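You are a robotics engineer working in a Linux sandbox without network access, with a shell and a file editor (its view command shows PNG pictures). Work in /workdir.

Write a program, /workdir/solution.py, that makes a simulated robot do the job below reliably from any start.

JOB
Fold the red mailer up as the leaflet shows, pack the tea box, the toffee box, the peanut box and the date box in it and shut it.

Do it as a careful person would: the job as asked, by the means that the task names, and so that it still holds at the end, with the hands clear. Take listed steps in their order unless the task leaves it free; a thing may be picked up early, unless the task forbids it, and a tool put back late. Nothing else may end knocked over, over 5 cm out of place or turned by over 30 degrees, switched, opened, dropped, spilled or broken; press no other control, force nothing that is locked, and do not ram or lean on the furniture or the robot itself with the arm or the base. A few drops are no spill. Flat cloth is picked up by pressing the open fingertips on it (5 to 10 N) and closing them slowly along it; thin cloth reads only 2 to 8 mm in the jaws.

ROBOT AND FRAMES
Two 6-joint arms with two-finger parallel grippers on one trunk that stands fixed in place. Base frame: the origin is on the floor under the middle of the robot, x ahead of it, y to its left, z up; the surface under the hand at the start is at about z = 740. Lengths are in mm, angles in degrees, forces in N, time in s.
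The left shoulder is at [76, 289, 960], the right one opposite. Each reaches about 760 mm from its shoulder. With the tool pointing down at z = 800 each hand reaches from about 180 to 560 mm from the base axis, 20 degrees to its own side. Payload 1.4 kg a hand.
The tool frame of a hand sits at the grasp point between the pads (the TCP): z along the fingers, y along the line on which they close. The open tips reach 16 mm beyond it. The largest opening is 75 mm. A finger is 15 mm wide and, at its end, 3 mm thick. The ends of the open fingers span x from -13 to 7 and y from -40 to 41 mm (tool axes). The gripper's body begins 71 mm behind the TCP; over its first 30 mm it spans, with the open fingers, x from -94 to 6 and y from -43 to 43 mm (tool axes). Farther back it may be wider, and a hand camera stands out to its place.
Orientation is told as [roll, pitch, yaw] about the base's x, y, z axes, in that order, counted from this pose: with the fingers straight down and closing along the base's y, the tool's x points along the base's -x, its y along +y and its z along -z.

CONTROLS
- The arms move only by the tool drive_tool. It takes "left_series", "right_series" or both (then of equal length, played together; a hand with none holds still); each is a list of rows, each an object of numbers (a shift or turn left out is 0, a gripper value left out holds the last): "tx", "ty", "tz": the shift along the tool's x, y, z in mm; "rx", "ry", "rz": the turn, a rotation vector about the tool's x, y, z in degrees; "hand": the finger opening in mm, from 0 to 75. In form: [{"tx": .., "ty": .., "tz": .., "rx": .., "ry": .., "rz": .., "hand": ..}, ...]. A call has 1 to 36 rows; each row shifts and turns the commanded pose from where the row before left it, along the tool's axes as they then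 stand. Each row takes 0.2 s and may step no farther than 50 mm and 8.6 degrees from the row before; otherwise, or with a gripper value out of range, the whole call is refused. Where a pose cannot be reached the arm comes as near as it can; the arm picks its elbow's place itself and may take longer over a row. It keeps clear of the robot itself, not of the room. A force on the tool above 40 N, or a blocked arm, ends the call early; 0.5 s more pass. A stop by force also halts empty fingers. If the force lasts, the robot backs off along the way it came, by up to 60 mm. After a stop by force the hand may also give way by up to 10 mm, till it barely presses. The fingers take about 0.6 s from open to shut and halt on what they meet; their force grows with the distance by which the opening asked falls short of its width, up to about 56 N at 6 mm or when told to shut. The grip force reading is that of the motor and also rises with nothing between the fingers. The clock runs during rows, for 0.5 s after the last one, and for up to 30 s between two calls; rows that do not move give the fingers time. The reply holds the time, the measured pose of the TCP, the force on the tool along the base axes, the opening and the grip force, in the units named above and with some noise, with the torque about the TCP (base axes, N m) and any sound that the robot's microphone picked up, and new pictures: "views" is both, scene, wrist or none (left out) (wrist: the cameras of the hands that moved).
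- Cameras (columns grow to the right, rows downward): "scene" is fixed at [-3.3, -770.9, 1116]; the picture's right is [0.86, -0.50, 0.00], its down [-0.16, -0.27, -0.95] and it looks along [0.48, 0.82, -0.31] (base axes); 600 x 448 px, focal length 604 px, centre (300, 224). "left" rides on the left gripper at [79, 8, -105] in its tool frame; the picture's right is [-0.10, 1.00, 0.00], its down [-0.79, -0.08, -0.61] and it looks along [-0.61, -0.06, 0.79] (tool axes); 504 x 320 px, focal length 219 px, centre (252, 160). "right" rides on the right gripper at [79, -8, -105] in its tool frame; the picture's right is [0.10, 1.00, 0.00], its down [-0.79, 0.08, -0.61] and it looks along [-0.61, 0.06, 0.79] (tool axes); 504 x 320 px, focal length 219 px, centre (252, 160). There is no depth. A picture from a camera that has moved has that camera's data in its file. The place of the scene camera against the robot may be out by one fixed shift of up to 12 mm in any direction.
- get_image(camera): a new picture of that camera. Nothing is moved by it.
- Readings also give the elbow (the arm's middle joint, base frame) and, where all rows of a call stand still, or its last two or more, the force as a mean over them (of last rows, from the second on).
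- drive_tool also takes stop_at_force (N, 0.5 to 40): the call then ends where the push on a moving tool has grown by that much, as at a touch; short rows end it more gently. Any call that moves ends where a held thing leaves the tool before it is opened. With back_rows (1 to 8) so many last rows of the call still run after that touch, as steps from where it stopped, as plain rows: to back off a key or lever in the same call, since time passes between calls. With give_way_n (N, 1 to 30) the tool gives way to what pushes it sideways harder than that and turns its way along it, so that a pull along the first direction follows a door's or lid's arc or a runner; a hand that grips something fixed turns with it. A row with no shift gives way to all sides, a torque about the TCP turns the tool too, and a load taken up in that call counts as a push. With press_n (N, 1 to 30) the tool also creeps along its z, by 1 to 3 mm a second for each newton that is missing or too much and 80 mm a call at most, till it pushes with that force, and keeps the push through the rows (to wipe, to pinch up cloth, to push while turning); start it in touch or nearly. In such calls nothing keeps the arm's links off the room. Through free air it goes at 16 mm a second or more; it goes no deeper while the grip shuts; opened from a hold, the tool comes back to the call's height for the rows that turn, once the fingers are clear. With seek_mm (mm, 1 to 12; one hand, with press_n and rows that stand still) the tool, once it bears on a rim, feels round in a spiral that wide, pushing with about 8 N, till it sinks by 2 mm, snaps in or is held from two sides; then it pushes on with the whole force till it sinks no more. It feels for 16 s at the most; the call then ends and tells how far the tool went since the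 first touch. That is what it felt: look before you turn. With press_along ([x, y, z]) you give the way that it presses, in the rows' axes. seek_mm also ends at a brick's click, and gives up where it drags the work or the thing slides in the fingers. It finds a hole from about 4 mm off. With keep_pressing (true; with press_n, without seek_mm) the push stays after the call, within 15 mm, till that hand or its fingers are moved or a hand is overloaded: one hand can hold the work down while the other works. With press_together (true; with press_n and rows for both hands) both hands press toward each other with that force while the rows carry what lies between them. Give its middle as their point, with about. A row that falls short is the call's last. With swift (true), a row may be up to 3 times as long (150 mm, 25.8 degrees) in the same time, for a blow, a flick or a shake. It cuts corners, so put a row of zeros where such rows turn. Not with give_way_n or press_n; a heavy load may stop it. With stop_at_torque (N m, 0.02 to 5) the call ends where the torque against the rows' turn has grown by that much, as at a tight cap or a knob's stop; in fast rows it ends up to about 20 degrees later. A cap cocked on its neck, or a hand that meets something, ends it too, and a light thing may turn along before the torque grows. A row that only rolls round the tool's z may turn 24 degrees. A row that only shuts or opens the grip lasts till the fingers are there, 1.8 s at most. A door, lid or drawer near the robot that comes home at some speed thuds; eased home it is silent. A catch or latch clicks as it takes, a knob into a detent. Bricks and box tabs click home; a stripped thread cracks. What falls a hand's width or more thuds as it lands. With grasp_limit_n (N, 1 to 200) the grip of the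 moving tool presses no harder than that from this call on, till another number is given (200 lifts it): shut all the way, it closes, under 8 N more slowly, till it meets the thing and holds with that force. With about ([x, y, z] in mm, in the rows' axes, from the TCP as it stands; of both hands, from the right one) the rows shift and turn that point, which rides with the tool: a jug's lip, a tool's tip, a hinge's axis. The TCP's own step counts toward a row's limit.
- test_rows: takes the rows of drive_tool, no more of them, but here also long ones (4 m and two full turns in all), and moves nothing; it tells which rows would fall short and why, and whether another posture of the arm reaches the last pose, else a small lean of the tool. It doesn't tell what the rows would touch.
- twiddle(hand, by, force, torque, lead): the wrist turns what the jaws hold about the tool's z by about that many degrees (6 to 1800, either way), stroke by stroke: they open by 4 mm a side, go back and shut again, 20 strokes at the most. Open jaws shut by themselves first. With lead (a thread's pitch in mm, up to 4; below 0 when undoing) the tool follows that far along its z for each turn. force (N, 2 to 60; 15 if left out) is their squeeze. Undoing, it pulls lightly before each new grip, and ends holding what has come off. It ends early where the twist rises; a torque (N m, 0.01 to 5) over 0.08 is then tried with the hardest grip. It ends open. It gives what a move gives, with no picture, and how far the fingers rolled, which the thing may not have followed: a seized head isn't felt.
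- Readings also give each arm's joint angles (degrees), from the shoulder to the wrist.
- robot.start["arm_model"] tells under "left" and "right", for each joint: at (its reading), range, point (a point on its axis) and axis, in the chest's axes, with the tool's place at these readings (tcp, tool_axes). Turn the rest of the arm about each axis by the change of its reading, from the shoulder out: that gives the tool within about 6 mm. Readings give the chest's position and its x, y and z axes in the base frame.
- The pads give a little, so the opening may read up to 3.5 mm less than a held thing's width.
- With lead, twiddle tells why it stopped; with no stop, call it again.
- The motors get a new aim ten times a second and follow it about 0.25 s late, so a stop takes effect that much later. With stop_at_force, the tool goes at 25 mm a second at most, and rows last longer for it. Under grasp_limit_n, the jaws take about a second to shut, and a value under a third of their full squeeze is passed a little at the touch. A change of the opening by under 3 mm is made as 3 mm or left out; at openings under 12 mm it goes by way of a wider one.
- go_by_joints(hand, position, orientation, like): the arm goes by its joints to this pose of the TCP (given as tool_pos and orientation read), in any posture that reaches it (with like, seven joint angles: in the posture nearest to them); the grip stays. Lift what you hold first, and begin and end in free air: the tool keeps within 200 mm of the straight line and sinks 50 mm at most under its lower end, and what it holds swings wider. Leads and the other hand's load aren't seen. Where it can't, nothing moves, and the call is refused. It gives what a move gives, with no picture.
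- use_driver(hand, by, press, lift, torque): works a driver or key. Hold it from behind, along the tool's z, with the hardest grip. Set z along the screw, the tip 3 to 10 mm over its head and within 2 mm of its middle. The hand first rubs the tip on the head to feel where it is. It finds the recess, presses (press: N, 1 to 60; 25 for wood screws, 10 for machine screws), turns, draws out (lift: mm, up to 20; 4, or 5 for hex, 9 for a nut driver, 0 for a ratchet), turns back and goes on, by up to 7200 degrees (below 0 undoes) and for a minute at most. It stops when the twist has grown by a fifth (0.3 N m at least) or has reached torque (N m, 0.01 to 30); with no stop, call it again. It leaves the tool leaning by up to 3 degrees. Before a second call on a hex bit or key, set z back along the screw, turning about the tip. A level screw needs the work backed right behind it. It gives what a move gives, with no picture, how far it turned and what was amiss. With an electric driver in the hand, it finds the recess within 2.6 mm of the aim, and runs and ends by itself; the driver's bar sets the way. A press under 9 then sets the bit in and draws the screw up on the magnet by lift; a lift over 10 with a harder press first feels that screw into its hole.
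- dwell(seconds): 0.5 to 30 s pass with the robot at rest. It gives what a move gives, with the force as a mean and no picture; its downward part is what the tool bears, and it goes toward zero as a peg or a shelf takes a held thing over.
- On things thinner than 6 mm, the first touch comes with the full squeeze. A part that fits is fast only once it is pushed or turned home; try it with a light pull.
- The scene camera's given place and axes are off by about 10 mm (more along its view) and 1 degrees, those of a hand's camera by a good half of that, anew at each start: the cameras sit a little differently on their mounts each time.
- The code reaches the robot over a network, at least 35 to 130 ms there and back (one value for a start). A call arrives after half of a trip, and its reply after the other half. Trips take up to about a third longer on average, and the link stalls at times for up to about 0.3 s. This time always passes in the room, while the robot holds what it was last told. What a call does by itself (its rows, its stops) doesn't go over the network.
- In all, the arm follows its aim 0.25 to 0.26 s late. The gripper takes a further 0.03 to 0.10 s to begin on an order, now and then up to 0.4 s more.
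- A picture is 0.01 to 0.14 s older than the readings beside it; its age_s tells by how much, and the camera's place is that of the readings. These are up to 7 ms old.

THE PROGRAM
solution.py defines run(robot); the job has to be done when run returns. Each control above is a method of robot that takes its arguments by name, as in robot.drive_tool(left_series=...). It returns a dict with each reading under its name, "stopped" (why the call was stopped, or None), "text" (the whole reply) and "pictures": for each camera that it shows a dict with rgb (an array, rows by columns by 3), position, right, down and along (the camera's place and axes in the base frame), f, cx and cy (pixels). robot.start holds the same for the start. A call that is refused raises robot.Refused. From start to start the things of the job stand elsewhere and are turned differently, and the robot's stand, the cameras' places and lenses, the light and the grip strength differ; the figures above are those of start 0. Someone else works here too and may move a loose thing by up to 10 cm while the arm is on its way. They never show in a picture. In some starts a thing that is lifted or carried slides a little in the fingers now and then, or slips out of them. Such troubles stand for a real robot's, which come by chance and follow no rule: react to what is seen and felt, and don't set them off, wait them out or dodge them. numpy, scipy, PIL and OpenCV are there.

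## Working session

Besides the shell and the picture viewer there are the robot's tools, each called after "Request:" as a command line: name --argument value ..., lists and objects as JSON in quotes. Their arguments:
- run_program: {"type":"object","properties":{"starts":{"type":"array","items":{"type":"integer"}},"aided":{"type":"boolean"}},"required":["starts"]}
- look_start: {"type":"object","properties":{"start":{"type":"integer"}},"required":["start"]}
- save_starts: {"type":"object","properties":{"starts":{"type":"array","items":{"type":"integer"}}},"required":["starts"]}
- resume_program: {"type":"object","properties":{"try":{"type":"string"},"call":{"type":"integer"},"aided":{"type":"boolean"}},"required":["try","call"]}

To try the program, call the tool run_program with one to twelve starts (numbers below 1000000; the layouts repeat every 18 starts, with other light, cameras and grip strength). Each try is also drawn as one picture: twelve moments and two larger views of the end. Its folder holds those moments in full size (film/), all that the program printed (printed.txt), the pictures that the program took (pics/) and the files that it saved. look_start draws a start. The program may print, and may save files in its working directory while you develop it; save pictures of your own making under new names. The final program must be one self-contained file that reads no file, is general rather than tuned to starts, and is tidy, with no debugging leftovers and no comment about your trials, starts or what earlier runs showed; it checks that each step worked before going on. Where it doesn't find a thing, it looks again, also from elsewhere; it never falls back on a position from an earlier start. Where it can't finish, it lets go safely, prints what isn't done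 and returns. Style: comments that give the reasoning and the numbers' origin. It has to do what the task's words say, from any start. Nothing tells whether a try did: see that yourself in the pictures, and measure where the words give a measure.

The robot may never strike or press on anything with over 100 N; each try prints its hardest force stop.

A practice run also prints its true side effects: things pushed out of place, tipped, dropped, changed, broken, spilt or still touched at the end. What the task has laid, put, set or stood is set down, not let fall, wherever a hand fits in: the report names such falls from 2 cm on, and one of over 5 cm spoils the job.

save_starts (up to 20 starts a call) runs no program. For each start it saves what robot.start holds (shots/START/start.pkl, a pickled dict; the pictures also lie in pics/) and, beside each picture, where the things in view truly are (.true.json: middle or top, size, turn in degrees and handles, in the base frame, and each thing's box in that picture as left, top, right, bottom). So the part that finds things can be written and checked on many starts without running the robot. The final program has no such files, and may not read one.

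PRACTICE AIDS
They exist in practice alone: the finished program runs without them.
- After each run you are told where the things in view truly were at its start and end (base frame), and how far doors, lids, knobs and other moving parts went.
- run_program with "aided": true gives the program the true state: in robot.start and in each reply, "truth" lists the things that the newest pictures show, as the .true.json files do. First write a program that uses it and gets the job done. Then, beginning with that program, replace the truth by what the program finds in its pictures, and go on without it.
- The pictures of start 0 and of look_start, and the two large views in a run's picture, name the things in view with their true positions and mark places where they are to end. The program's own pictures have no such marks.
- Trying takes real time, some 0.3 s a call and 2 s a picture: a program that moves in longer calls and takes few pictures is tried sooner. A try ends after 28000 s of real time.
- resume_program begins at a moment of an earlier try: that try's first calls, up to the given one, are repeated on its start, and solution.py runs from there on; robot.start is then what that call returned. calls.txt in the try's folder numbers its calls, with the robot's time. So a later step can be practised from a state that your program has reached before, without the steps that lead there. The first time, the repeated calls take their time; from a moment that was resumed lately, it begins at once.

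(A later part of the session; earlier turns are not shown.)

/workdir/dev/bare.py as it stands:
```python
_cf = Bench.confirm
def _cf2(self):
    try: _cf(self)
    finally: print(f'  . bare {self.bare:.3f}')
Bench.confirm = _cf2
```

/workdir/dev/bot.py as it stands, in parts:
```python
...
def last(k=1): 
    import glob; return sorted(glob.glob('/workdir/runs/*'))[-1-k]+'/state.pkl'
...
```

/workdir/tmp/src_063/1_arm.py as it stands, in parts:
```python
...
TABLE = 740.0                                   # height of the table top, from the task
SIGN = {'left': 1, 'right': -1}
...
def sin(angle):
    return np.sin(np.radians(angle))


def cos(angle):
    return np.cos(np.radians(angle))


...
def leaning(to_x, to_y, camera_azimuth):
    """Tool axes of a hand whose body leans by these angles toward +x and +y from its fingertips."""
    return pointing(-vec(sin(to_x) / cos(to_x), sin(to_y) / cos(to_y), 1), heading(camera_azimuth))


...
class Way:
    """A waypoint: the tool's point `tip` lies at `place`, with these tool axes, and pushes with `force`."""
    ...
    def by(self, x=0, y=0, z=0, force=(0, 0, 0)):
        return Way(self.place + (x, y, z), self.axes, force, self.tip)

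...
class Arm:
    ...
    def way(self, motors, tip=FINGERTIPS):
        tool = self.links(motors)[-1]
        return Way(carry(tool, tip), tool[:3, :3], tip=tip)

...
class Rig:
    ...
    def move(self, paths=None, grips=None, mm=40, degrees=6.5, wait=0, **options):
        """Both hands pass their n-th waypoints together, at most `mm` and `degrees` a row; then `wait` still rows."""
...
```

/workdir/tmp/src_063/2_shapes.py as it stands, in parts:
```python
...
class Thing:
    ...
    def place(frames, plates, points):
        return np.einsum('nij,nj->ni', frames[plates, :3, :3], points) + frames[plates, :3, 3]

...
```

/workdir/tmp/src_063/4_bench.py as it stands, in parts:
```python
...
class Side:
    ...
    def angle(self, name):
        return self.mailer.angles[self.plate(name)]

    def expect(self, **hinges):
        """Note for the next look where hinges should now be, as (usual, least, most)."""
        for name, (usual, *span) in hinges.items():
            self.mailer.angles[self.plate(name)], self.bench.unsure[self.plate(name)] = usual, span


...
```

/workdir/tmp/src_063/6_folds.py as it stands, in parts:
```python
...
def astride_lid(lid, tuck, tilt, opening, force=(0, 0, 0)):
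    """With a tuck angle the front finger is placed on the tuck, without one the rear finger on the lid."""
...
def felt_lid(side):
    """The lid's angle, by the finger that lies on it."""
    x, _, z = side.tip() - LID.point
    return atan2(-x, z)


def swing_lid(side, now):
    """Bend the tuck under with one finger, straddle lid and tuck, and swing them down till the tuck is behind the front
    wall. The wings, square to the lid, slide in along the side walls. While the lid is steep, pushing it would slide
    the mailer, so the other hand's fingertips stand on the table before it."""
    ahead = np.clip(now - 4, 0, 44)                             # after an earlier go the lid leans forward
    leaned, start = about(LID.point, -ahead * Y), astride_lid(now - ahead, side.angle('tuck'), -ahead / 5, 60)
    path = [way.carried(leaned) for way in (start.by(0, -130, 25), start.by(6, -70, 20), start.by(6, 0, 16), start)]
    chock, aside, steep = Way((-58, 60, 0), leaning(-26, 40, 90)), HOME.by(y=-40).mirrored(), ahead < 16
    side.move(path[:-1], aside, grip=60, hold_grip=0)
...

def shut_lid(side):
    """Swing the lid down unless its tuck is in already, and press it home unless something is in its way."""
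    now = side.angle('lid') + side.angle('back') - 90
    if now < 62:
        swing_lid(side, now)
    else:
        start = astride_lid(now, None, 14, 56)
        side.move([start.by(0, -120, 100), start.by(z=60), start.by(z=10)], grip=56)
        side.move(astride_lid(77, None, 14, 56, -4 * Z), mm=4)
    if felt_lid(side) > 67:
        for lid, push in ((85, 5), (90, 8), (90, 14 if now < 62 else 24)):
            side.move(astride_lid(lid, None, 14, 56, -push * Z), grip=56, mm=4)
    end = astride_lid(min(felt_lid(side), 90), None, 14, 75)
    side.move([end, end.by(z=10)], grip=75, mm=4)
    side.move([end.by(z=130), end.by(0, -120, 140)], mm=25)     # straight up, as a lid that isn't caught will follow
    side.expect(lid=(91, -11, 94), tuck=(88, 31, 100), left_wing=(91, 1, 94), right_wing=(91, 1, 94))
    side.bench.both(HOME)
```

View /workdir/runs/063_start37/film.png

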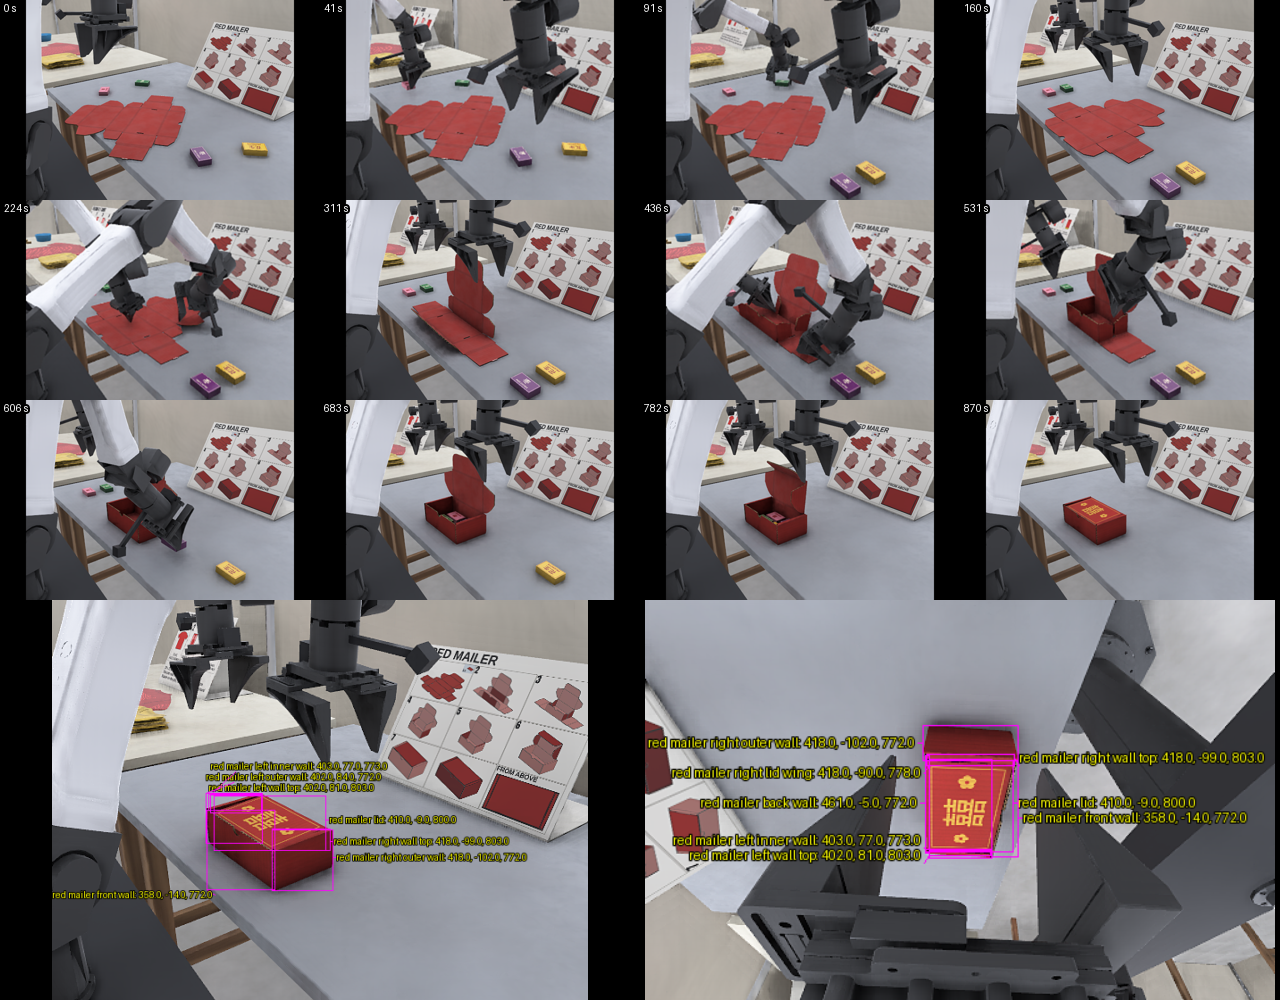

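```bash
cd /workdir && for n in 26 49 22; do echo "## $n"; sed -n '/== shut the lid/,/ look/p' runs/063_start$n/out.txt | sed 's/swing_lid/sw/;s/shut_lid/sh/;s/stopped in row.*/STOP/' | cut -c1-130 | head -26; done
```

```text
## 26
== shut the lid #483 t847
  .484 sw:1554 l(37,-1,204)F(0,1,1)o60 r(6,-215,207)F(0,-0,-1)o10  
  . bare 0.003
  .487 sw:1557 r(-70,-62,10)F(0,1,0)o0  
  .488 sw:1558 r(-72,-63,1)F(8,7,-24)o0  
  .489 sw:1559 l(32,0,188)F(0,-1,-0)o60  
  .490 sw:1564 l(5,4,166)F(-1,1,-1)o60 BAC=91 LID=7 TUC=74  
  .491 sw:1564 l(-0,5,155)F(0,-1,-3)o60 LID=10 TUC=88  
  .492 sw:1564 l(-3,4,140)F(1,0,-2)o56 LID=6 TUC=109  
  .493 sw:1564 l(3,4,130)F(1,-1,-4)o49 TUC=124  
  .494 sw:1565 l(39,4,119)F(-0,-0,-3)o38 M=(400,1,4) TUC=132  
  .495 sw:1569 l(27,6,117)F(0,-1,-5)o38 LID=14 M=(395,2,5)  
  .496 sw:1569 l(17,6,116)F(0,-1,-5)o38 LID=16 M=(387,1,6) TUC=138  
  .497 sw:1569 l(12,5,113)F(-0,-1,-4)o38 LID=21 M=(387,1,5) TUC=140  
  .498 sw:1571 r(-80,-189,93)F(3,2,-4)o0  
  .499 sw:1569 l(5,4,108)F(-1,-1,-3)o38 LID=29 M=(386,1,5)  
  .500 sw:1569 l(1,4,103)F(-2,1,-2)o38 LID=35  
  .501 sw:1569 l(-0,3,100)F(-2,0,-2)o38 LID=37 M=(385,1,5)  
  .502 sw:1575 l(1,3,98)F(-3,0,-2)o38  
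  .503 sw:1575 l(5,2,96)F(-2,-1,-4)o38 LID=34  
  .504 sw:1575 l(9,1,95)F(-1,-2,-7)o51 LID=28 M=(384,0,5) TUC=125  
  .505 sh:1591 l(-0,2,113)F(-0,0,0)o75 LID=18 M=(370,1,2) TUC=84  
  .506 sh:1592 l(-0,121,245)F(1,-1,-2)o75  
  .507 sh:1594 l(9,176,203)F(-0,-0,2)o75 r(7,-175,206)F(0,-0,-1)o75  
 look 510 (370,-0,2) d(0,-1,-0) s0.83 LID=18/18 TUC=84/84 LW=92/92 LR=73/82 RW=89/90 2.3s
## 49
== shut the lid #417 t719
  .418 sw:1554 l(37,-1,203)F(0,-0,-1)o60 r(9,-215,204)F(-0,0,1)o10 M=(413,-2,4)  
  . bare 0.017
  .421 sw:1557 r(-65,-61,7)F(-2,-2,5)o0  
  .422 sw:1558 r(-65,-63,0)F(6,5,-20)o0  
  .423 sw:1559 l(31,-1,187)F(-0,0,0)o60 TUC=56  
  .424 sw:1564 l(8,3,165)F(-1,1,-1)o60 BAC=91 LID=7 TUC=76  
  .425 sw:1564 l(1,3,152)F(-0,0,-2)o60 LID=10 TUC=91  
  .426 sw:1564 l(-4,1,137)F(1,1,-1)o56 LID=7 TUC=110  
  .427 sw:1564 l(4,1,125)F(1,1,-2)o49 TUC=128  
  .428 sw:1565 l(40,1,116)F(-1,2,-1)o38 M=(411,-1,4) TUC=134  
  .429 sw:1569 l(26,5,115)F(-1,1,-1)o38 LID=13 M=(403,2,6) TUC=136  
  .430 sw:1569 l(21,5,113)F(-1,-0,-3)o38 LID=17 M=(402,2,6) TUC=139  
  .431 sw:1569 l(16,5,111)F(-2,-0,-2)o38 LID=22  
  .432 sw:1571 r(-77,-189,89)F(-2,-1,3)o0 M=(401,2,6)  
  .433 sw:1569 l(9,4,106)F(-3,0,-2)o38 LID=30 M=(400,2,6)  
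  .434 sw:1569 l(4,3,102)F(-3,0,-2)o38 LID=36  
  .435 sw:1569 l(4,2,100)F(-4,0,-2)o38 LID=38  
  .436 sw:1569 l(10,2,107)F(-5,0,-1)o38 LID=32 M=(399,0,6) TUC=143  STOP
Trying to shut the lid: STOP
  .437 withdraw:831 l(-9,-3,96)F(-0,1,1)o50 LID=30 M=(397,-1,6) TUC=122  
  .438 withdraw:832 l(-39,77,132)F(0,1,3)o50 LID=10 M=(372,83,5) TUC=124 tilt=17  
  .439 withdraw:831 r(-75,-188,86)F(-3,-2,4)o12  
  .440 withdraw:832 r(-97,-256,144)F(-5,-4,9)o12  
  .441 withdraw:835 l(6,175,199)F(1,-0,-1)o75 r(10,-176,199)F(-1,0,3)o75 LID=12 M=(376,88,1) TUC=74 tilt=0  
  .442 find_commands:357 l(7,177,196)F(1,-0,-3)o75 r(6,-176,196)F(0,0,1)o75  
## 22
== shut the lid #421 t756
  .422 sw:1554 l(34,-2,207)F(-0,1,0)o60 r(8,-215,206)F(-0,0,0)o23 M=(412,0,1)  
  . bare 0.032
  .425 sw:1557 r(-66,-60,11)F(-1,-1,2)o0  
  .426 sw:1558 r(-70,-62,1)F(8,6,-23)o0  
  .427 sw:1559 l(28,-1,189)F(0,-0,-1)o60  
  .428 sw:1564 l(7,3,167)F(-1,0,-2)o60 BAC=91 LID=6 TUC=72  
  .429 sw:1564 l(1,3,157)F(-0,0,-2)o60 LID=8 TUC=86  
  .430 sw:1564 l(-1,3,144)F(1,1,-3)o57 TUC=104  
  .431 sw:1564 l(4,3,133)F(1,-0,-4)o52 TUC=120  
  .432 sw:1565 l(37,3,121)F(-0,0,-3)o38 M=(410,1,1) TUC=128  
  .433 sw:1569 l(26,4,120)F(-0,-0,-4)o37 LID=17 M=(407,1,2) TUC=130  
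  .434 sw:1569 l(17,5,117)F(-1,-0,-3)o38 LID=24 M=(406,2,2)  
  .435 sw:1569 l(8,5,111)F(0,-1,-5)o38 LID=34  
  .436 sw:1571 r(-77,-190,92)F(2,2,-4)o0  
  .437 sw:1569 l(0,5,105)F(2,-2,-5)o38 LID=43  
  .438 sw:1569 l(-3,3,99)F(-0,-1,-3)o37 LID=51 M=(407,0,2) TUC=132  
  .439 sw:1575 l(-4,3,96)F(-0,-1,-4)o38 LID=54 TUC=130  
  .440 sw:1575 l(-6,1,91)F(-0,-1,-4)o38 LID=58 TUC=125  
  .441 sw:1575 l(-9,1,79)F(-2,1,-2)o50 LID=70 TUC=104  
  .442 sh:1589 l(-15,4,66)F(-1,1,-3)o56 LID=85 TUC=95  
  .443 sh:1589 l(-17,7,58)F(-0,-0,-7)o56 LID=91 M=(406,0,2) TUC=88  
  .444 sh:1589 l(-19,8,56)F(-1,-0,-13)o56  
  .445 sh:1591 l(-15,-1,74)F(-0,0,0)o75 M=(410,0,2)  
  .446 sh:1592 l(-15,119,205)F(-0,0,0)o75  
  .447 sh:1594 l(8,175,205)F(0,-0,-1)o75 r(8,-175,205)F(0,0,-1)o75  
```

```bash
cd /workdir && ./ed <<'E'
@@ 6
chock.by(-10, 0, 10)])
        side.move(hold=[chock.by(-8, force=-Z), chock.by(force=X - Z), chock.by(force=-10 * Z)], mm=6)
==>
chock.by(-10, 0, 12)])
        side.move(hold=[chock.by(z=10, force=X / 2), chock.by(force=X / 2), chock.by(force=X - 10 * Z)], mm=5)
@@ 6
Way((-58, 60, 0), leaning(-26
==>
Way((-57, 60, 1), leaning(-26
@@ 6
def shut_lid(side):
...
    side.expect(lid=(91, -11, 94), tuck=(88, 31, 100), left_wing=(91, 1, 94), right_wing=(91, 1, 94))
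==>
def leave_lid(side):
    """Let go and rise straight up, since a lid that isn't caught will follow."""
    arm = side.rig.arms[side.hand]
    here = arm.way(arm.motors)
    above = here.by(z=TABLE + 215 - here.place[2])              # the upright lid's tuck ends some 20 mm lower
    side.rig.move({side.hand: [here, here.by(z=10)]}, {side.hand: 75}, mm=4)
    side.rig.move({side.hand: [above, above.by(y=120 * SIGN[side.hand])]}, mm=25)


def shut_lid(side):
    """Swing the lid down unless its tuck is in already, and press it home unless something is in its way."""
    now = side.angle('lid') + side.angle('back') - 90
    try:
        if now < 62:
            swing_lid(side, now)
        else:
            start = astride_lid(now, None, 14, 56)
            side.move([start.by(0, -120, 100), start.by(z=60), start.by(z=10)], grip=56)
            side.move(astride_lid(77, None, 14, 56, -4 * Z), mm=4)
        if felt_lid(side) > 67:
            for lid, push in ((85, 5), (90, 8), (90, 14 if now < 62 else 24)):
                side.move(astride_lid(lid, None, 14, 56, -push * Z), grip=56, mm=4)
    finally:
        leave_lid(side)
    side.expect(lid=(91, -11, 94), tuck=(88, 31, 100), left_wing=(91, 1, 94), right_wing=(91, 1, 94))
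E
./dry 17 2>&1 | tail -5; ./mk x=dev/bare.py "resume=063_start26:shut the lid"
```

```text
== fold the left wing in 572
== shut the lid 602
   leave_lid:1584 11 l1-tuck:-2@0 l0-tuck:-3@1
The mailer is folded, packed and shut.
time 639 calls 300
('shut the lid', 483)
```

Request:
resume_program --try "063_start26" --call 483 --aided true

```text
start 26: the program ran to its end; ended at 898 s after 29 calls; force stops 0; side effects: none; picture: runs/064_start26/film.png
truly, at the start (base frame, mm): red mailer middle [460.0, 101.0, 741.0], turned 113.0 degrees; tea box middle [343.0, 415.0, 749.0], turned -173.0 degrees; red mailer inside top [456.0, 99.0, 743.0], turned 113.0 degrees; toffee box middle [287.0, 275.0, 749.0], turned -175.0 degrees; peanut box middle [343.0, -175.0, 749.0], turned -19.0 degrees; date box middle [540.0, -212.0, 749.0], turned 86.0 degrees; red mailer left lid wing middle [351.0, -59.0, 741.0], turned to 0.0 degrees (shut 90.0, open 0.0); red mailer left back ear middle [430.0, -34.0, 741.0], turned to 0.0 degrees (shut 90.0, open 0.0); red mailer tuck flap middle [240.0, 7.0, 741.0], turned to -0.0 degrees (shut 90.0, open 0.0); red mailer lid middle [311.0, 37.0, 741.0], turned to -0.0 degrees (shut 90.0, open 0.0); red mailer back wall middle [384.0, 69.0, 741.0], turned to -0.0 degrees (shut 90.0, open 0.0); red mailer right inner wall middle [385.0, 276.0, 741.0], turned to -0.0 degrees (shut 90.0, open 0.0); red mailer right back ear middle [342.0, 173.0, 741.0], turned to 0.0 degrees (shut 90.0, open 0.0); red mailer right wall top middle [398.0, 246.0, 741.0], turned to -0.0 degrees (shut 90.0, open 0.0); red mailer left outer wall middle [509.0, -13.0, 741.0], turned to -0.0 degrees (shut 90.0, open 0.0); red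 mailer left wall top middle [522.0, -44.0, 741.0], turned to -0.0 degrees (shut 90.0, open 0.0)
truly, at the end (base frame, mm): red mailer left wall top middle [391.0, 92.0, 803.0], turned to 81.7 degrees (shut 90.0, open 0.0); red mailer right wall top middle [407.0, -88.0, 803.0], turned to 83.3 degrees (shut 90.0, open 0.0); red mailer left lid wing middle [393.0, 83.0, 778.0], turned to 92.0 degrees (shut 90.0, open 0.0); red mailer left outer wall middle [391.0, 95.0, 772.0], turned to 89.6 degrees (shut 90.0, open 0.0); red mailer left inner wall middle [391.0, 88.0, 774.0], turned to 97.5 degrees (shut 90.0, open 0.0); red mailer right lid wing middle [407.0, -79.0, 778.0], turned to 90.4 degrees (shut 90.0, open 0.0); red mailer right outer wall middle [407.0, -91.0, 772.0], turned to 89.6 degrees (shut 90.0, open 0.0); red mailer right inner wall middle [407.0, -84.0, 774.0], turned to 96.0 degrees (shut 90.0, open 0.0); red mailer lid middle [399.0, 2.0, 800.0], turned to 91.4 degrees (shut 90.0, open 0.0); red mailer back wall middle [450.0, 6.0, 772.0], turned to 91.2 degrees (shut 90.0, open 0.0); red mailer front wall middle [347.0, -3.0, 772.0], turned to 89.3 degrees (shut 90.0, open 0.0); leaflet middle [827.0, -31.0, 873.0], turned -74.0 degrees
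truly, parts that move: red mailer left lid wing turns from 90 (shut) to 0 (open) degrees: 0 at the start, 0 to 172 on the way, 92 at the end; red mailer left back ear turns from 90 (shut) to 0 (open) degrees: 0 at the start, -27.8 to 156.5 on the way, 89.5 at the end; red mailer tuck flap turns from 90 (shut) to 0 (open) degrees: -0 at the start, -1.3 to 132 on the way, 88.2 at the end; red mailer lid turns from 90 (shut) to 0 (open) degrees: -0 at the start, -20.9 to 91.4 on the way, 91.4 at the end; red mailer back wall turns from 90 (shut) to 0 (open) degrees: -0 at the start, -0 to 148.3 on the way, 91.2 at the end; red mailer right inner wall turns from 90 (shut) to 0 (open) degrees: -0 at the start, -0 to 111.2 on the way, 96 at the end; red mailer right back ear turns from 90 (shut) to 0 (open) degrees: 0 at the start, -27.8 to 156.2 on the way, 89.5 at the end; red mailer right wall top turns from 90 (shut) to 0 (open) degrees: -0 at the start, -0 to 98.9 on the way, 83.3 at the end
```

```bash
cd /workdir; sed -n '/== shut the lid/,/ look/p' runs/064_start26/out.txt | sed 's/swing_lid/sw/;s/shut_lid/sh/;s/stopped in row.*/STOP/' | cut -c1-130 | head -28
```

```text
== shut the lid #483 t847
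  .484 sw:1554 l(39,-2,205)F(0,0,0)o60 r(7,-214,208)F(0,-0,-2)o10 BAC=90 LBE=90 LI=98 LID=-5 LO=90 LR=82 LW=92 M=(403,0,3) RBE=90 
  . bare 0.002
  .487 sw:1557 r(-69,-61,13)F(1,1,-2)o0 FRO=90 RFE=90  
  .488 sw:1558 r(-60,-60,1)F(2,0,-11)o0  
  .489 sw:1559 l(31,-0,189)F(0,-0,0)o60 TUC=55  
  .490 sw:1564 l(5,6,165)F(-0,0,-2)o60 LID=8 TUC=73  
  .491 sw:1564 l(-1,5,155)F(0,-1,-3)o60 LID=10 TUC=87  
  .492 sw:1564 l(-4,5,140)F(1,-0,-3)o56 LID=7 TUC=109  
  .493 sw:1564 l(2,4,129)F(1,-0,-3)o49 TUC=124  
  .494 sw:1565 l(39,4,120)F(-0,0,-3)o38 M=(401,1,4) TUC=131  
  .495 sw:1569 l(28,5,118)F(-0,-1,-5)o38 LID=17 M=(400,2,4)  
  .496 sw:1569 l(18,6,115)F(-1,-1,-4)o38 BAC=92 LID=26  
  .497 sw:1569 l(9,7,108)F(-1,-0,-3)o38 LID=36 M=(399,3,5)  
  .498 sw:1571 r(-79,-190,94)F(3,2,-4)o0  
  .499 sw:1569 l(1,6,103)F(-1,-0,-2)o38 LFE=90 LID=44 M=(396,2,5)  
  .500 sw:1569 l(-4,6,96)F(-2,1,-2)o38 LID=51  
  .501 sw:1575 l(-5,6,93)F(-1,-1,-3)o38 LID=55  
  .502 sw:1575 l(-9,4,87)F(-0,-1,-3)o38 LID=62 M=(397,1,5) TUC=124  
  .503 sw:1575 l(-10,4,77)F(-1,0,-3)o50 LID=72 TUC=103  
  .504 sh:1599 l(-14,7,64)F(-2,1,-2)o56 LID=86 TUC=94  
  .505 sh:1599 l(-17,9,57)F(-0,-1,-8)o56 LID=91 M=(395,2,5) TUC=88  
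  .506 sh:1599 l(-20,11,55)F(-0,-1,-13)o56  
  .507 leave_lid:1583 l(-48,7,62)F(0,0,-0)o75 M=(399,2,5)  
  .508 leave_lid:1584 l(-40,127,216)F(0,-1,-1)o75 BAC=90  
  .509 sh:1603 l(8,176,203)F(-0,-0,1)o75 r(6,-175,205)F(0,-0,-1)o75  
 look 512 (399,1,5) d(0,-1,-1) s0.90 LID=90/91 TUC=87/88 LW=91/92 LR=73/82 RW=91/90 1.2s
```

```bash
cd /workdir && cat src/5_boxes.py
```

```text
# ------------------------------------------------------------------------------------------------- the small boxes

# Two rows of two on the tray's floor, 6 mm or more apart and clear of where the lid's wings and tuck go down. The jaws
# close across a box's length, and the hand leans to pass between the front wall and the raised lid: (place, grasp).
SLOTS = [(vec(x, y, 3), Way((along, 0, 6), reaching(0, tilt)))
         for x, along, tilt in ((25, -9, 42), (-18, 5, 27)) for y in (35, -35)]
TURNS = [frame(turn(angle * Z)) for angle in (0, 180, 90, -90)]
GRASPS = [Way((tilt / 10, 0, 6), reaching(0, tilt)).carried(turned)
          for tilt in (10, 22, 0, 32, -12, 40, 46) for turned in TURNS]
ASIDE = 325                                     # boxes farther than this to the side are clear of the folding hands


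@lru_cache(None)
def hand_faces(hand, opening):
    """Planes of the hand's solids, and where each solid's planes begin."""
    faces = [np.vstack([np.unique(ConvexHull(solid).equations.round(3), axis=0),
                        np.c_[np.eye(3), -solid.max(0)], np.c_[-np.eye(3), solid.min(0)]])
             for solid in hand_solids(hand, opening)]
    return np.vstack(faces), np.cumsum([0] + [len(planes) for planes in faces[:-1]])


class Packer:
    """Finds, picks and places the small boxes."""

    def __init__(self, bench):
        self.bench, self.rig, self.mailer, self.boxes = bench, bench.rig, bench.mailer, bench.boxes
        self.table_middle = self.mailer.pose[1]

    def seen(self, box, pictures, reach):
        """Look for the box within reach of where it was; its pose changes only if it is found."""
        before, fits = box.pose, []
        for picture in pictures:
            picture.slip = np.zeros(6)
        if search(box, pictures, (min(reach, 290), reach, 0), (12, 12, 1)) > .1:
            search(box, pictures, (12, 12, 90), (4, 4, 10))
            rough, middle = box.pose, carry(box.base, BOX_HEIGHT / 2 * Z)
            pictures = [picture for picture in pictures if sample(picture.mask(box.colour), picture.project(middle))[0]]
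            for yaw in (0, 45, 90, 135):                        # a small picture of a box fits several turns
                box.pose = rough + yaw * Z
                fits.append((fit(box, pictures, (14, 9, 6, 4, 3), (15, 15, 30), play=PLAY * 2), box.pose))
                for picture in pictures:
                    picture.slip = np.zeros(6)
        support, box.pose = max([(0, before)] + fits, key=lambda result: result[0])
        found = support > (.2 if self.in_tray(box) else .4)     # in the tray's shade only a box's top has its colour
        box.pose = box.pose if found else before
        box.lift = 3 * self.in_tray(box)
        return found

    def place_in_tray(self, box):
        return carry(inverse(self.mailer.base), box.base[:3, 3])

    def in_tray(self, box):
        return all(abs(self.place_in_tray(box)[:2]) < (50, 86)) and self.mailer.angles['right outer'] > 45

    def packed(self, box):
        """Whether the box lies in the tray, clear of the lid's wings and tuck and of the other row (or past mending)."""
        corners = carry(inverse(self.mailer.base) @ box.base, box.outlines[0])
        tidy = corners[:, 0].min() > -48 and abs(corners[:, 1]).max() < 82 and np.ptp(corners[:, 0]) < 54
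        return self.in_tray(box) and (tidy or not self.grasps(box, GRASPS))

    def find(self, box, pictures=None):
        """Search tray and table: in the given pictures, then twice from over the middle and over both sides."""
        before = box.pose
        for wide in ([None] if pictures else []) + [(0, -330, 210), (60, -420, 170)]:
            if wide:
                pictures = []
                for view in (HOME, Way(wide, leaning(-10, 0, 180))):
                    self.bench.both(view)
                    pictures += self.rig.pictures()
            tray = [(self.mailer.pose, pictures[1:3], 48)] if self.mailer.angles['right outer'] > 45 else []
            for box.pose, shots, reach in tray + [(vec(480, 0, 0), pictures, 660)]:
                if self.seen(box, shots, reach):
                    return
        box.pose = before
        box.lift = 3 * self.in_tray(box)
        raise Setback(f"the {box.name} isn't in view")

    def room(self, hand, way, obstacles, opening=75):
        """The least gap of hand and wrist to things, table, trunk and leaflet; a degree to a joint stop counts 3 mm."""
        arm = self.rig.arms[hand]
        leeway = 3 * (arm.leeway(way) - 4)
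        if leeway < 0:
            return leeway - 20
        planes, cuts = hand_faces(hand, opening)
        things = np.maximum.reduceat(carry(inverse(way.tool), obstacles) @ planes[:, :3].T + planes[:, 3], cuts, 1)
        body = carry(way.tool, np.vstack(hand_solids(hand, 75)[4:]))
        balls = arm.limbs(arm.motors_for(way))[-9:]
        wrist = np.linalg.norm(balls[:, None] - obstacles[::4], axis=2).min() - 42
        trunk = [np.maximum(points[:, 0] - 140, points[:, 2] - 893).min() - 25 for points in (body, balls - 38)]
        parts = np.vstack([body, balls + 30 * X])               # the leaflet's board stands behind the work, leaning back
        leaflet = max(670, way.place[0] + 45) - (parts[:, 0] - (parts[:, 2] - TABLE) / 2).max()
        return min(leeway, things.min(), wrist, body[:, 2].min() - TABLE - 4, leaflet, *trunk, 15)

    def route(self, hand, start, end, obstacles):
        """Waypoints from one pose in the air to another: straight, else round the mailer's side, else over it."""
        arm, best = self.rig.arms[hand], (-np.inf, None)
        middle = arm.between(start, end, .5)
        wide, top = middle.by(y=330 * SIGN[hand] - middle.place[1]), TABLE + 250
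        for path in ([end], [wide, end], [wide.by(z=70), end], [middle.by(z=top - middle.place[2]), end]):
            room = min(self.room(hand, arm.between(a, b, share), obstacles)
                       for a, b in zip([start] + path, path) for share in np.linspace(.1, .9, 9))
            if room > best[0]:
                best = room, path
            if room > 10:
                break
        return best[1]

    def obstacles(self, box):
        return np.vstack([thing.surface() for thing in (self.mailer, *self.boxes) if thing is not box])

    def grasps(self, box, grasps):
        """The grasps that a hand can make with 4 mm to spare, as (room, hand, grasp)."""
        obstacles = self.obstacles(box)
        options = [(min(self.room(hand, grasp.carried(box.base).by(z=up), obstacles) for up in (0, 45)), hand, grasp)
                   for hand in SIGN if box.pose[1] * SIGN[hand] > -60 for grasp in grasps]
        return [option for option in options if option[0] > 4]

    def go(self, hand, box, way, **options):
        """Bring one hand to a pose in the air, while the other waits wide of the mailer."""
        obstacles, other = self.obstacles(box), OTHER[hand]
        waiting = Way((400, 330 * SIGN[other], TABLE + 170), reaching(0, 15))
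        self.rig.move({h: self.route(h, self.rig.arms[h].goal, goal, obstacles)
                       for h, goal in ((hand, way), (other, waiting))}, **options)

    def pick(self, box, hand, grasp):
        """Grip the box where the hand's own camera finds it, and lift it just over the other boxes."""
        arm, planned = self.rig.arms[hand], box.pose
        over_walls = 55 * self.in_tray(box)
        self.go(hand, box, grasp.carried(box.base).by(z=45 + over_walls), grips={hand: 75})
        if not over_walls and not self.seen(box, self.rig.pictures(hand), 36):
            raise Setback(f'the {box.name} is no longer there')
        box.pose[2] = planned[2] + wrap(box.pose[2] - planned[2], 180)
        way = grasp.carried(box.base)
        if self.room(hand, way, self.obstacles(box)) < 0:
            raise Setback(f'the {box.name} lies otherwise than planned')
        self.rig.move({hand: [way.by(z=30), way.by(z=8)]}, mm=12)
        for aim in (2, -1, -4, -7):                             # till the table holds the tips back
            self.rig.move({hand: [way.by(z=aim)]})
            height = arm.way(arm.motors).place[2] - way.place[2]
            if height > aim + 2.5:
                break
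        if height > 7:
            raise Setback(f'a finger came down on top of the {box.name}')
        way = way.by(z=height + 2.5)
        self.rig.move({hand: [way]})
        self.rig.move({hand: [way]}, {hand: 0}, wait=6, grasp_limit_n=9)            # light carton: a gentle grip
        self.check_held(box, hand, grasp)
        self.rig.move({hand: [way.by(z=30 + over_walls)]}, mm=15)
        if over_walls:
            self.rig.move({hand: [way.by(-15, self.mailer.pose[1] - way.place[1] + 190 * SIGN[hand], 85)]}, mm=25)
        self.check_held(box, hand, grasp)

    def check_held(self, box, hand, grasp):
        if abs(self.rig.arms[hand].opening - abs(grasp.axes[:2, 1]) @ (BOX_WIDTH, BOX_LENGTH)) > 5:
            raise Setback(f"the {box.name} isn't square in the jaws")

    def put(self, hand, way, up):
        """Set the held box down from just above, open the jaws a little and rise."""
        self.rig.move({hand: [way.by(z=-1.5)]}, mm=8)
        self.rig.move(grips={hand: min(self.rig.arms[hand].opening + 6, 75)}, wait=2)
        self.rig.move({hand: [way.by(z=10), way.by(z=20), way.by(z=up)]}, mm=25)

    def set_aside(self, box):
        """Carry the box to a free spot beside the work, lying the way that it will be packed."""
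        options, obstacles, plans = self.grasps(box, GRASPS), self.obstacles(box), []
        if not options:
            return self.nudge(box)
        for x, y in grid((400, 480, 440, 520, 360), (345, 390, 435)):
            for rank, (room, hand, grasp) in enumerate(options):
                spot = vec(x, y * SIGN[hand])
                if np.linalg.norm(obstacles[:, :2] - spot, axis=1).min() < 58 or abs(spot[1] - self.table_middle) > 555:
                    continue
                for yaw in (0, 180):
                    way = grasp.carried(on_table(*spot, yaw))
                    merit = min(room, self.room(hand, way, obstacles)) - rank / 8 - y / 20 - (x not in (400, 480))
                    plans.append((merit, hand, grasp, way, vec(*spot, yaw)))
        if not plans:
            raise Setback(f'there is no free spot for the {box.name}')
        _, hand, grasp, way, pose = max(plans, key=lambda plan: plan[0])
        if self.room(hand, way, obstacles) < 3:
            return self.nudge(box)
        self.pick(box, hand, grasp)
        self.go(hand, box, way.by(z=28), mm=30)
        self.check_held(box, hand, grasp)
        self.put(hand, way, 50)
        box.pose = pose
        if not self.seen(box, self.rig.pictures(hand), 24):
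            raise Setback(f"the {box.name} isn't where it was put")

    def nudge(self, box):
        """Where the jaws can't get round the box, the shut fingers push it from one side toward open table."""
        hand = 'left' if box.pose[1] > 0 else 'right'
        obstacles, plans = self.obstacles(box), []
        azimuth = atan2(box.pose[1] - 300 * SIGN[hand], box.pose[0] - 60)
        for direction, tilt in grid(np.arange(0, 360, 30), (10, 25, 38, 46)):
            way_out, axes = heading(direction), reaching(azimuth, tilt)
            gap = np.linalg.norm(obstacles[:, :2] - box.pose[:2] - 45 * way_out[:2], axis=1).min()
            for behind in (32, 42, 52):
                way = Way(carry(box.base, 8 * Z) - behind * way_out, axes)
                if self.room(hand, way, np.vstack([obstacles, box.surface()]), 8) > 3:
                    gain = min(gap, 70) + 20 * way_out[:2] @ unit(vec(440, 350 * SIGN[hand]) - box.pose[:2]) - behind / 10
                    plans.append((gain, way, way.by(*((behind + 20) * way_out))))
        if not plans:
            raise Setback(f'the {box.name} is out of reach')
        _, start, end = max(plans, key=lambda plan: plan[0])
        self.go(hand, box, start.by(z=35), grips={hand: 8})
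        self.rig.move({hand: [start, end, end.by(z=45)]}, mm=8)
        self.rig.move(grips={hand: 75})
        if not self.seen(box, self.rig.pictures(hand), 100):
            raise Setback(f'the {box.name} is lost from view')

    def in_the_way(self, box):
        """Whether the blank on its way to the work pose, or the hands at work there, would meet the box."""
        shift = carry(on_table(*WORK_POSE), BLANK_MIDDLE) - carry(self.mailer.base, BLANK_MIDDLE) - 10 * X
        swept = self.mailer.surface()[:, None] + np.linspace(0, 1, 12)[:, None] * shift
        return abs(box.pose[1]) < ASIDE or np.linalg.norm(swept[..., :2] - box.pose[:2], axis=2).min() < 42

    def pack(self, box):
        """Put the box in the next free slot; if it lies badly for that, only lay it right."""
        taken = [self.place_in_tray(other) for other in self.boxes if other.lift and other is not box]
        free = [slot for slot in SLOTS if all(np.linalg.norm(slot[0] - place) > 21 for place in taken)]
        place, held = min(free, key=lambda slot: -3 * slot[0][0] - slot[0][1] * np.sign(box.pose[1]))
        options = self.grasps(box, [held.carried(turned) for turned in TURNS[:2]])
        if not options:
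            return self.set_aside(box)
        _, hand, grasp = max(options, key=lambda option: option[0])
        self.pick(box, hand, grasp)
        gate = held.by(-10, 190 * SIGN[hand], 30)
        self.go(hand, box, gate.carried(self.mailer.base), mm=30)
        self.bench.look()
        over = held.by(min(place[0], 12), place[1], 80)         # 16 mm over the walls
        path = gate.by(z=50), over, held.by(*place[:2], 50), held.by(*place[:2], 28)
        self.rig.move({hand: [way.carried(self.mailer.base) for way in path]}, mm=25)
        self.check_held(box, hand, grasp)
        self.put(hand, held.by(*place).carried(self.mailer.base), 50)
        self.rig.move({hand: [way.carried(self.mailer.base) for way in (over, Way((-40, place[1], 100), reaching(0, 22)))]},
                      {hand: 75})
        box.pose, box.lift = np.r_[carry(self.mailer.base, place)[:2], self.mailer.pose[2]], 3
        self.rig.move({hand: [Way((-40, 200 * SIGN[hand], 110), reaching(0, 22)).carried(self.mailer.base)]})
        self.bench.both(HOME)
        if not self.seen(box, self.bench.look()[1:], 30):       # only the hands' cameras see into the tray
            raise Setback(f"the {box.name} isn't seen in the mailer")
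```

```bash
cd /workdir && cat > dev/boxes.py <<'E'
import pickle,sys,glob,numpy as np
for d in sorted(glob.glob(f'/workdir/runs/{sys.argv[1]}*')):
    f=open(d+'/looks.pkl','rb'); last={}; prev={}
    while True:
        try: L=pickle.load(f)
        except EOFError: break
        T=L['T']; m=T.get('red mailer')
        for k,t in T.items():
            if k.endswith(' box') and k[:3] in ('tea','tof','pea','dat') and t!=prev.get(k):
                a=np.radians(m['yaw']+90); p=np.subtract(t['centre'],m['centre']); prev[k]=t
                last[k[:3]]=f"({p[0]*np.cos(a)+p[1]*np.sin(a):.0f},{-p[0]*np.sin(a)+p[1]*np.cos(a):.0f},{t['centre'][2]-752:.0f},{(t['yaw']-m['yaw']+90)%180-90:.0f})"
    print(d[-7:],*[k+v for k,v in sorted(last.items())])
E
python3 dev/boxes.py 063; sed -n '/== pack the four/,/== fold the tuck/p' runs/063_start24/out.txt | grep -v '^  \.' | head -24 | cut -c1-110
```

```text
start22 dat(-18,-36,0,-1) pea(26,-44,0,3) tea(-15,37,0,0) tof(26,29,0,0)
start24 dat(28,-32,0,-1) pea(-19,-32,0,0) tea(-20,39,0,1) tof(26,41,0,-1)
start25 dat(-23,-40,0,0) pea(26,-41,0,2) tea(27,31,0,1) tof(-16,33,0,0)
start26 dat(-18,-38,0,1) pea(28,-33,0,0) tea(30,43,0,-3) tof(-15,39,0,0)
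start30 dat(-17,-44,0,1) pea(27,-45,0,5) tea(28,33,0,1) tof(-18,35,0,2)
start36 dat(28,-35,0,0) pea(-12,-36,0,-1) tea(-13,40,0,-1) tof(32,39,0,0)
start37 dat(31,-44,0,-1) pea(-17,-32,0,-1) tea(-17,38,0,0) tof(27,30,0,0)
start45 dat(31,-46,0,0) pea(-19,-45,0,-2) tea(-16,31,0,0) tof(24,30,0,1)
start47 dat(29,-42,0,2) pea(-20,-41,0,0) tea(-15,33,0,0) tof(28,32,0,0)
start49 dat(29,-48,0,2) pea(-16,-39,0,-1) tea(28,33,0,0) tof(-17,37,0,-1)
start50 dat(-19,-37,0,1) pea(30,-45,0,3) tea(-19,39,0,3) tof(24,33,0,2)
start53 dat(25,-43,0,2) pea(-18,-38,0,-1) tea(23,30,0,0) tof(-23,33,0,0)
== pack the four boxes #269 t546
  seen 271 tof True (348,379,0) d(-2,-2,0) z0 
Looking for the toffee box again: the toffee box lies otherwise than planned
  seen 286 tof False (412,-1,4) d(62,-382,4) z0 
  seen 286 tof False (480,0,0) d(130,-381,0) z0 
  seen 294 tof False (412,-1,4) d(62,-382,4) z0 
  seen 294 tof False (480,0,0) d(130,-381,0) z0 
Trying to pack the four boxes: the toffee box isn't in view
 look 304 (412,-1,3) d(-1,1,1) s0.89 0.2s
  seen 306 tof True (348,379,-0) d(-1,-2,0) z0 
  seen 319 tof True (401,344,-0) d(-0,-2,0) z0 
  seen 321 tof True (401,344,-0) d(0,-2,0) z0 
 look 333 (412,-1,3) d(-1,1,1) s0.94 0.1s
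 look 343 (409,5,2) d(-1,1,1) s0.87 0.2s
  seen 343 tof True (431,52,3) d(-0,17,0) z3 
  seen 345 dat True (403,-518,-3) d(0,5,-0) z0 
 look 357 (409,6,2) d(-1,2,1) s0.95 0.2s
 look 367 (407,-1,4) d(-1,-0,1) s0.89 0.2s
  seen 367 dat True (436,-28,5) d(-1,1,3) z3 
  seen 369 tea True (479,347,1) d(0,-0,1) z0 
 look 381 (407,-0,4) d(-1,1,1) s0.92 0.2s
 look 391 (405,3,2) d(-1,1,1) s0.86 0.2s
  seen 391 tea True (384,34,3) d(0,0,1) z3 
  seen 393 pea True (532,-512,128) d(-0,3,0) z0 
```

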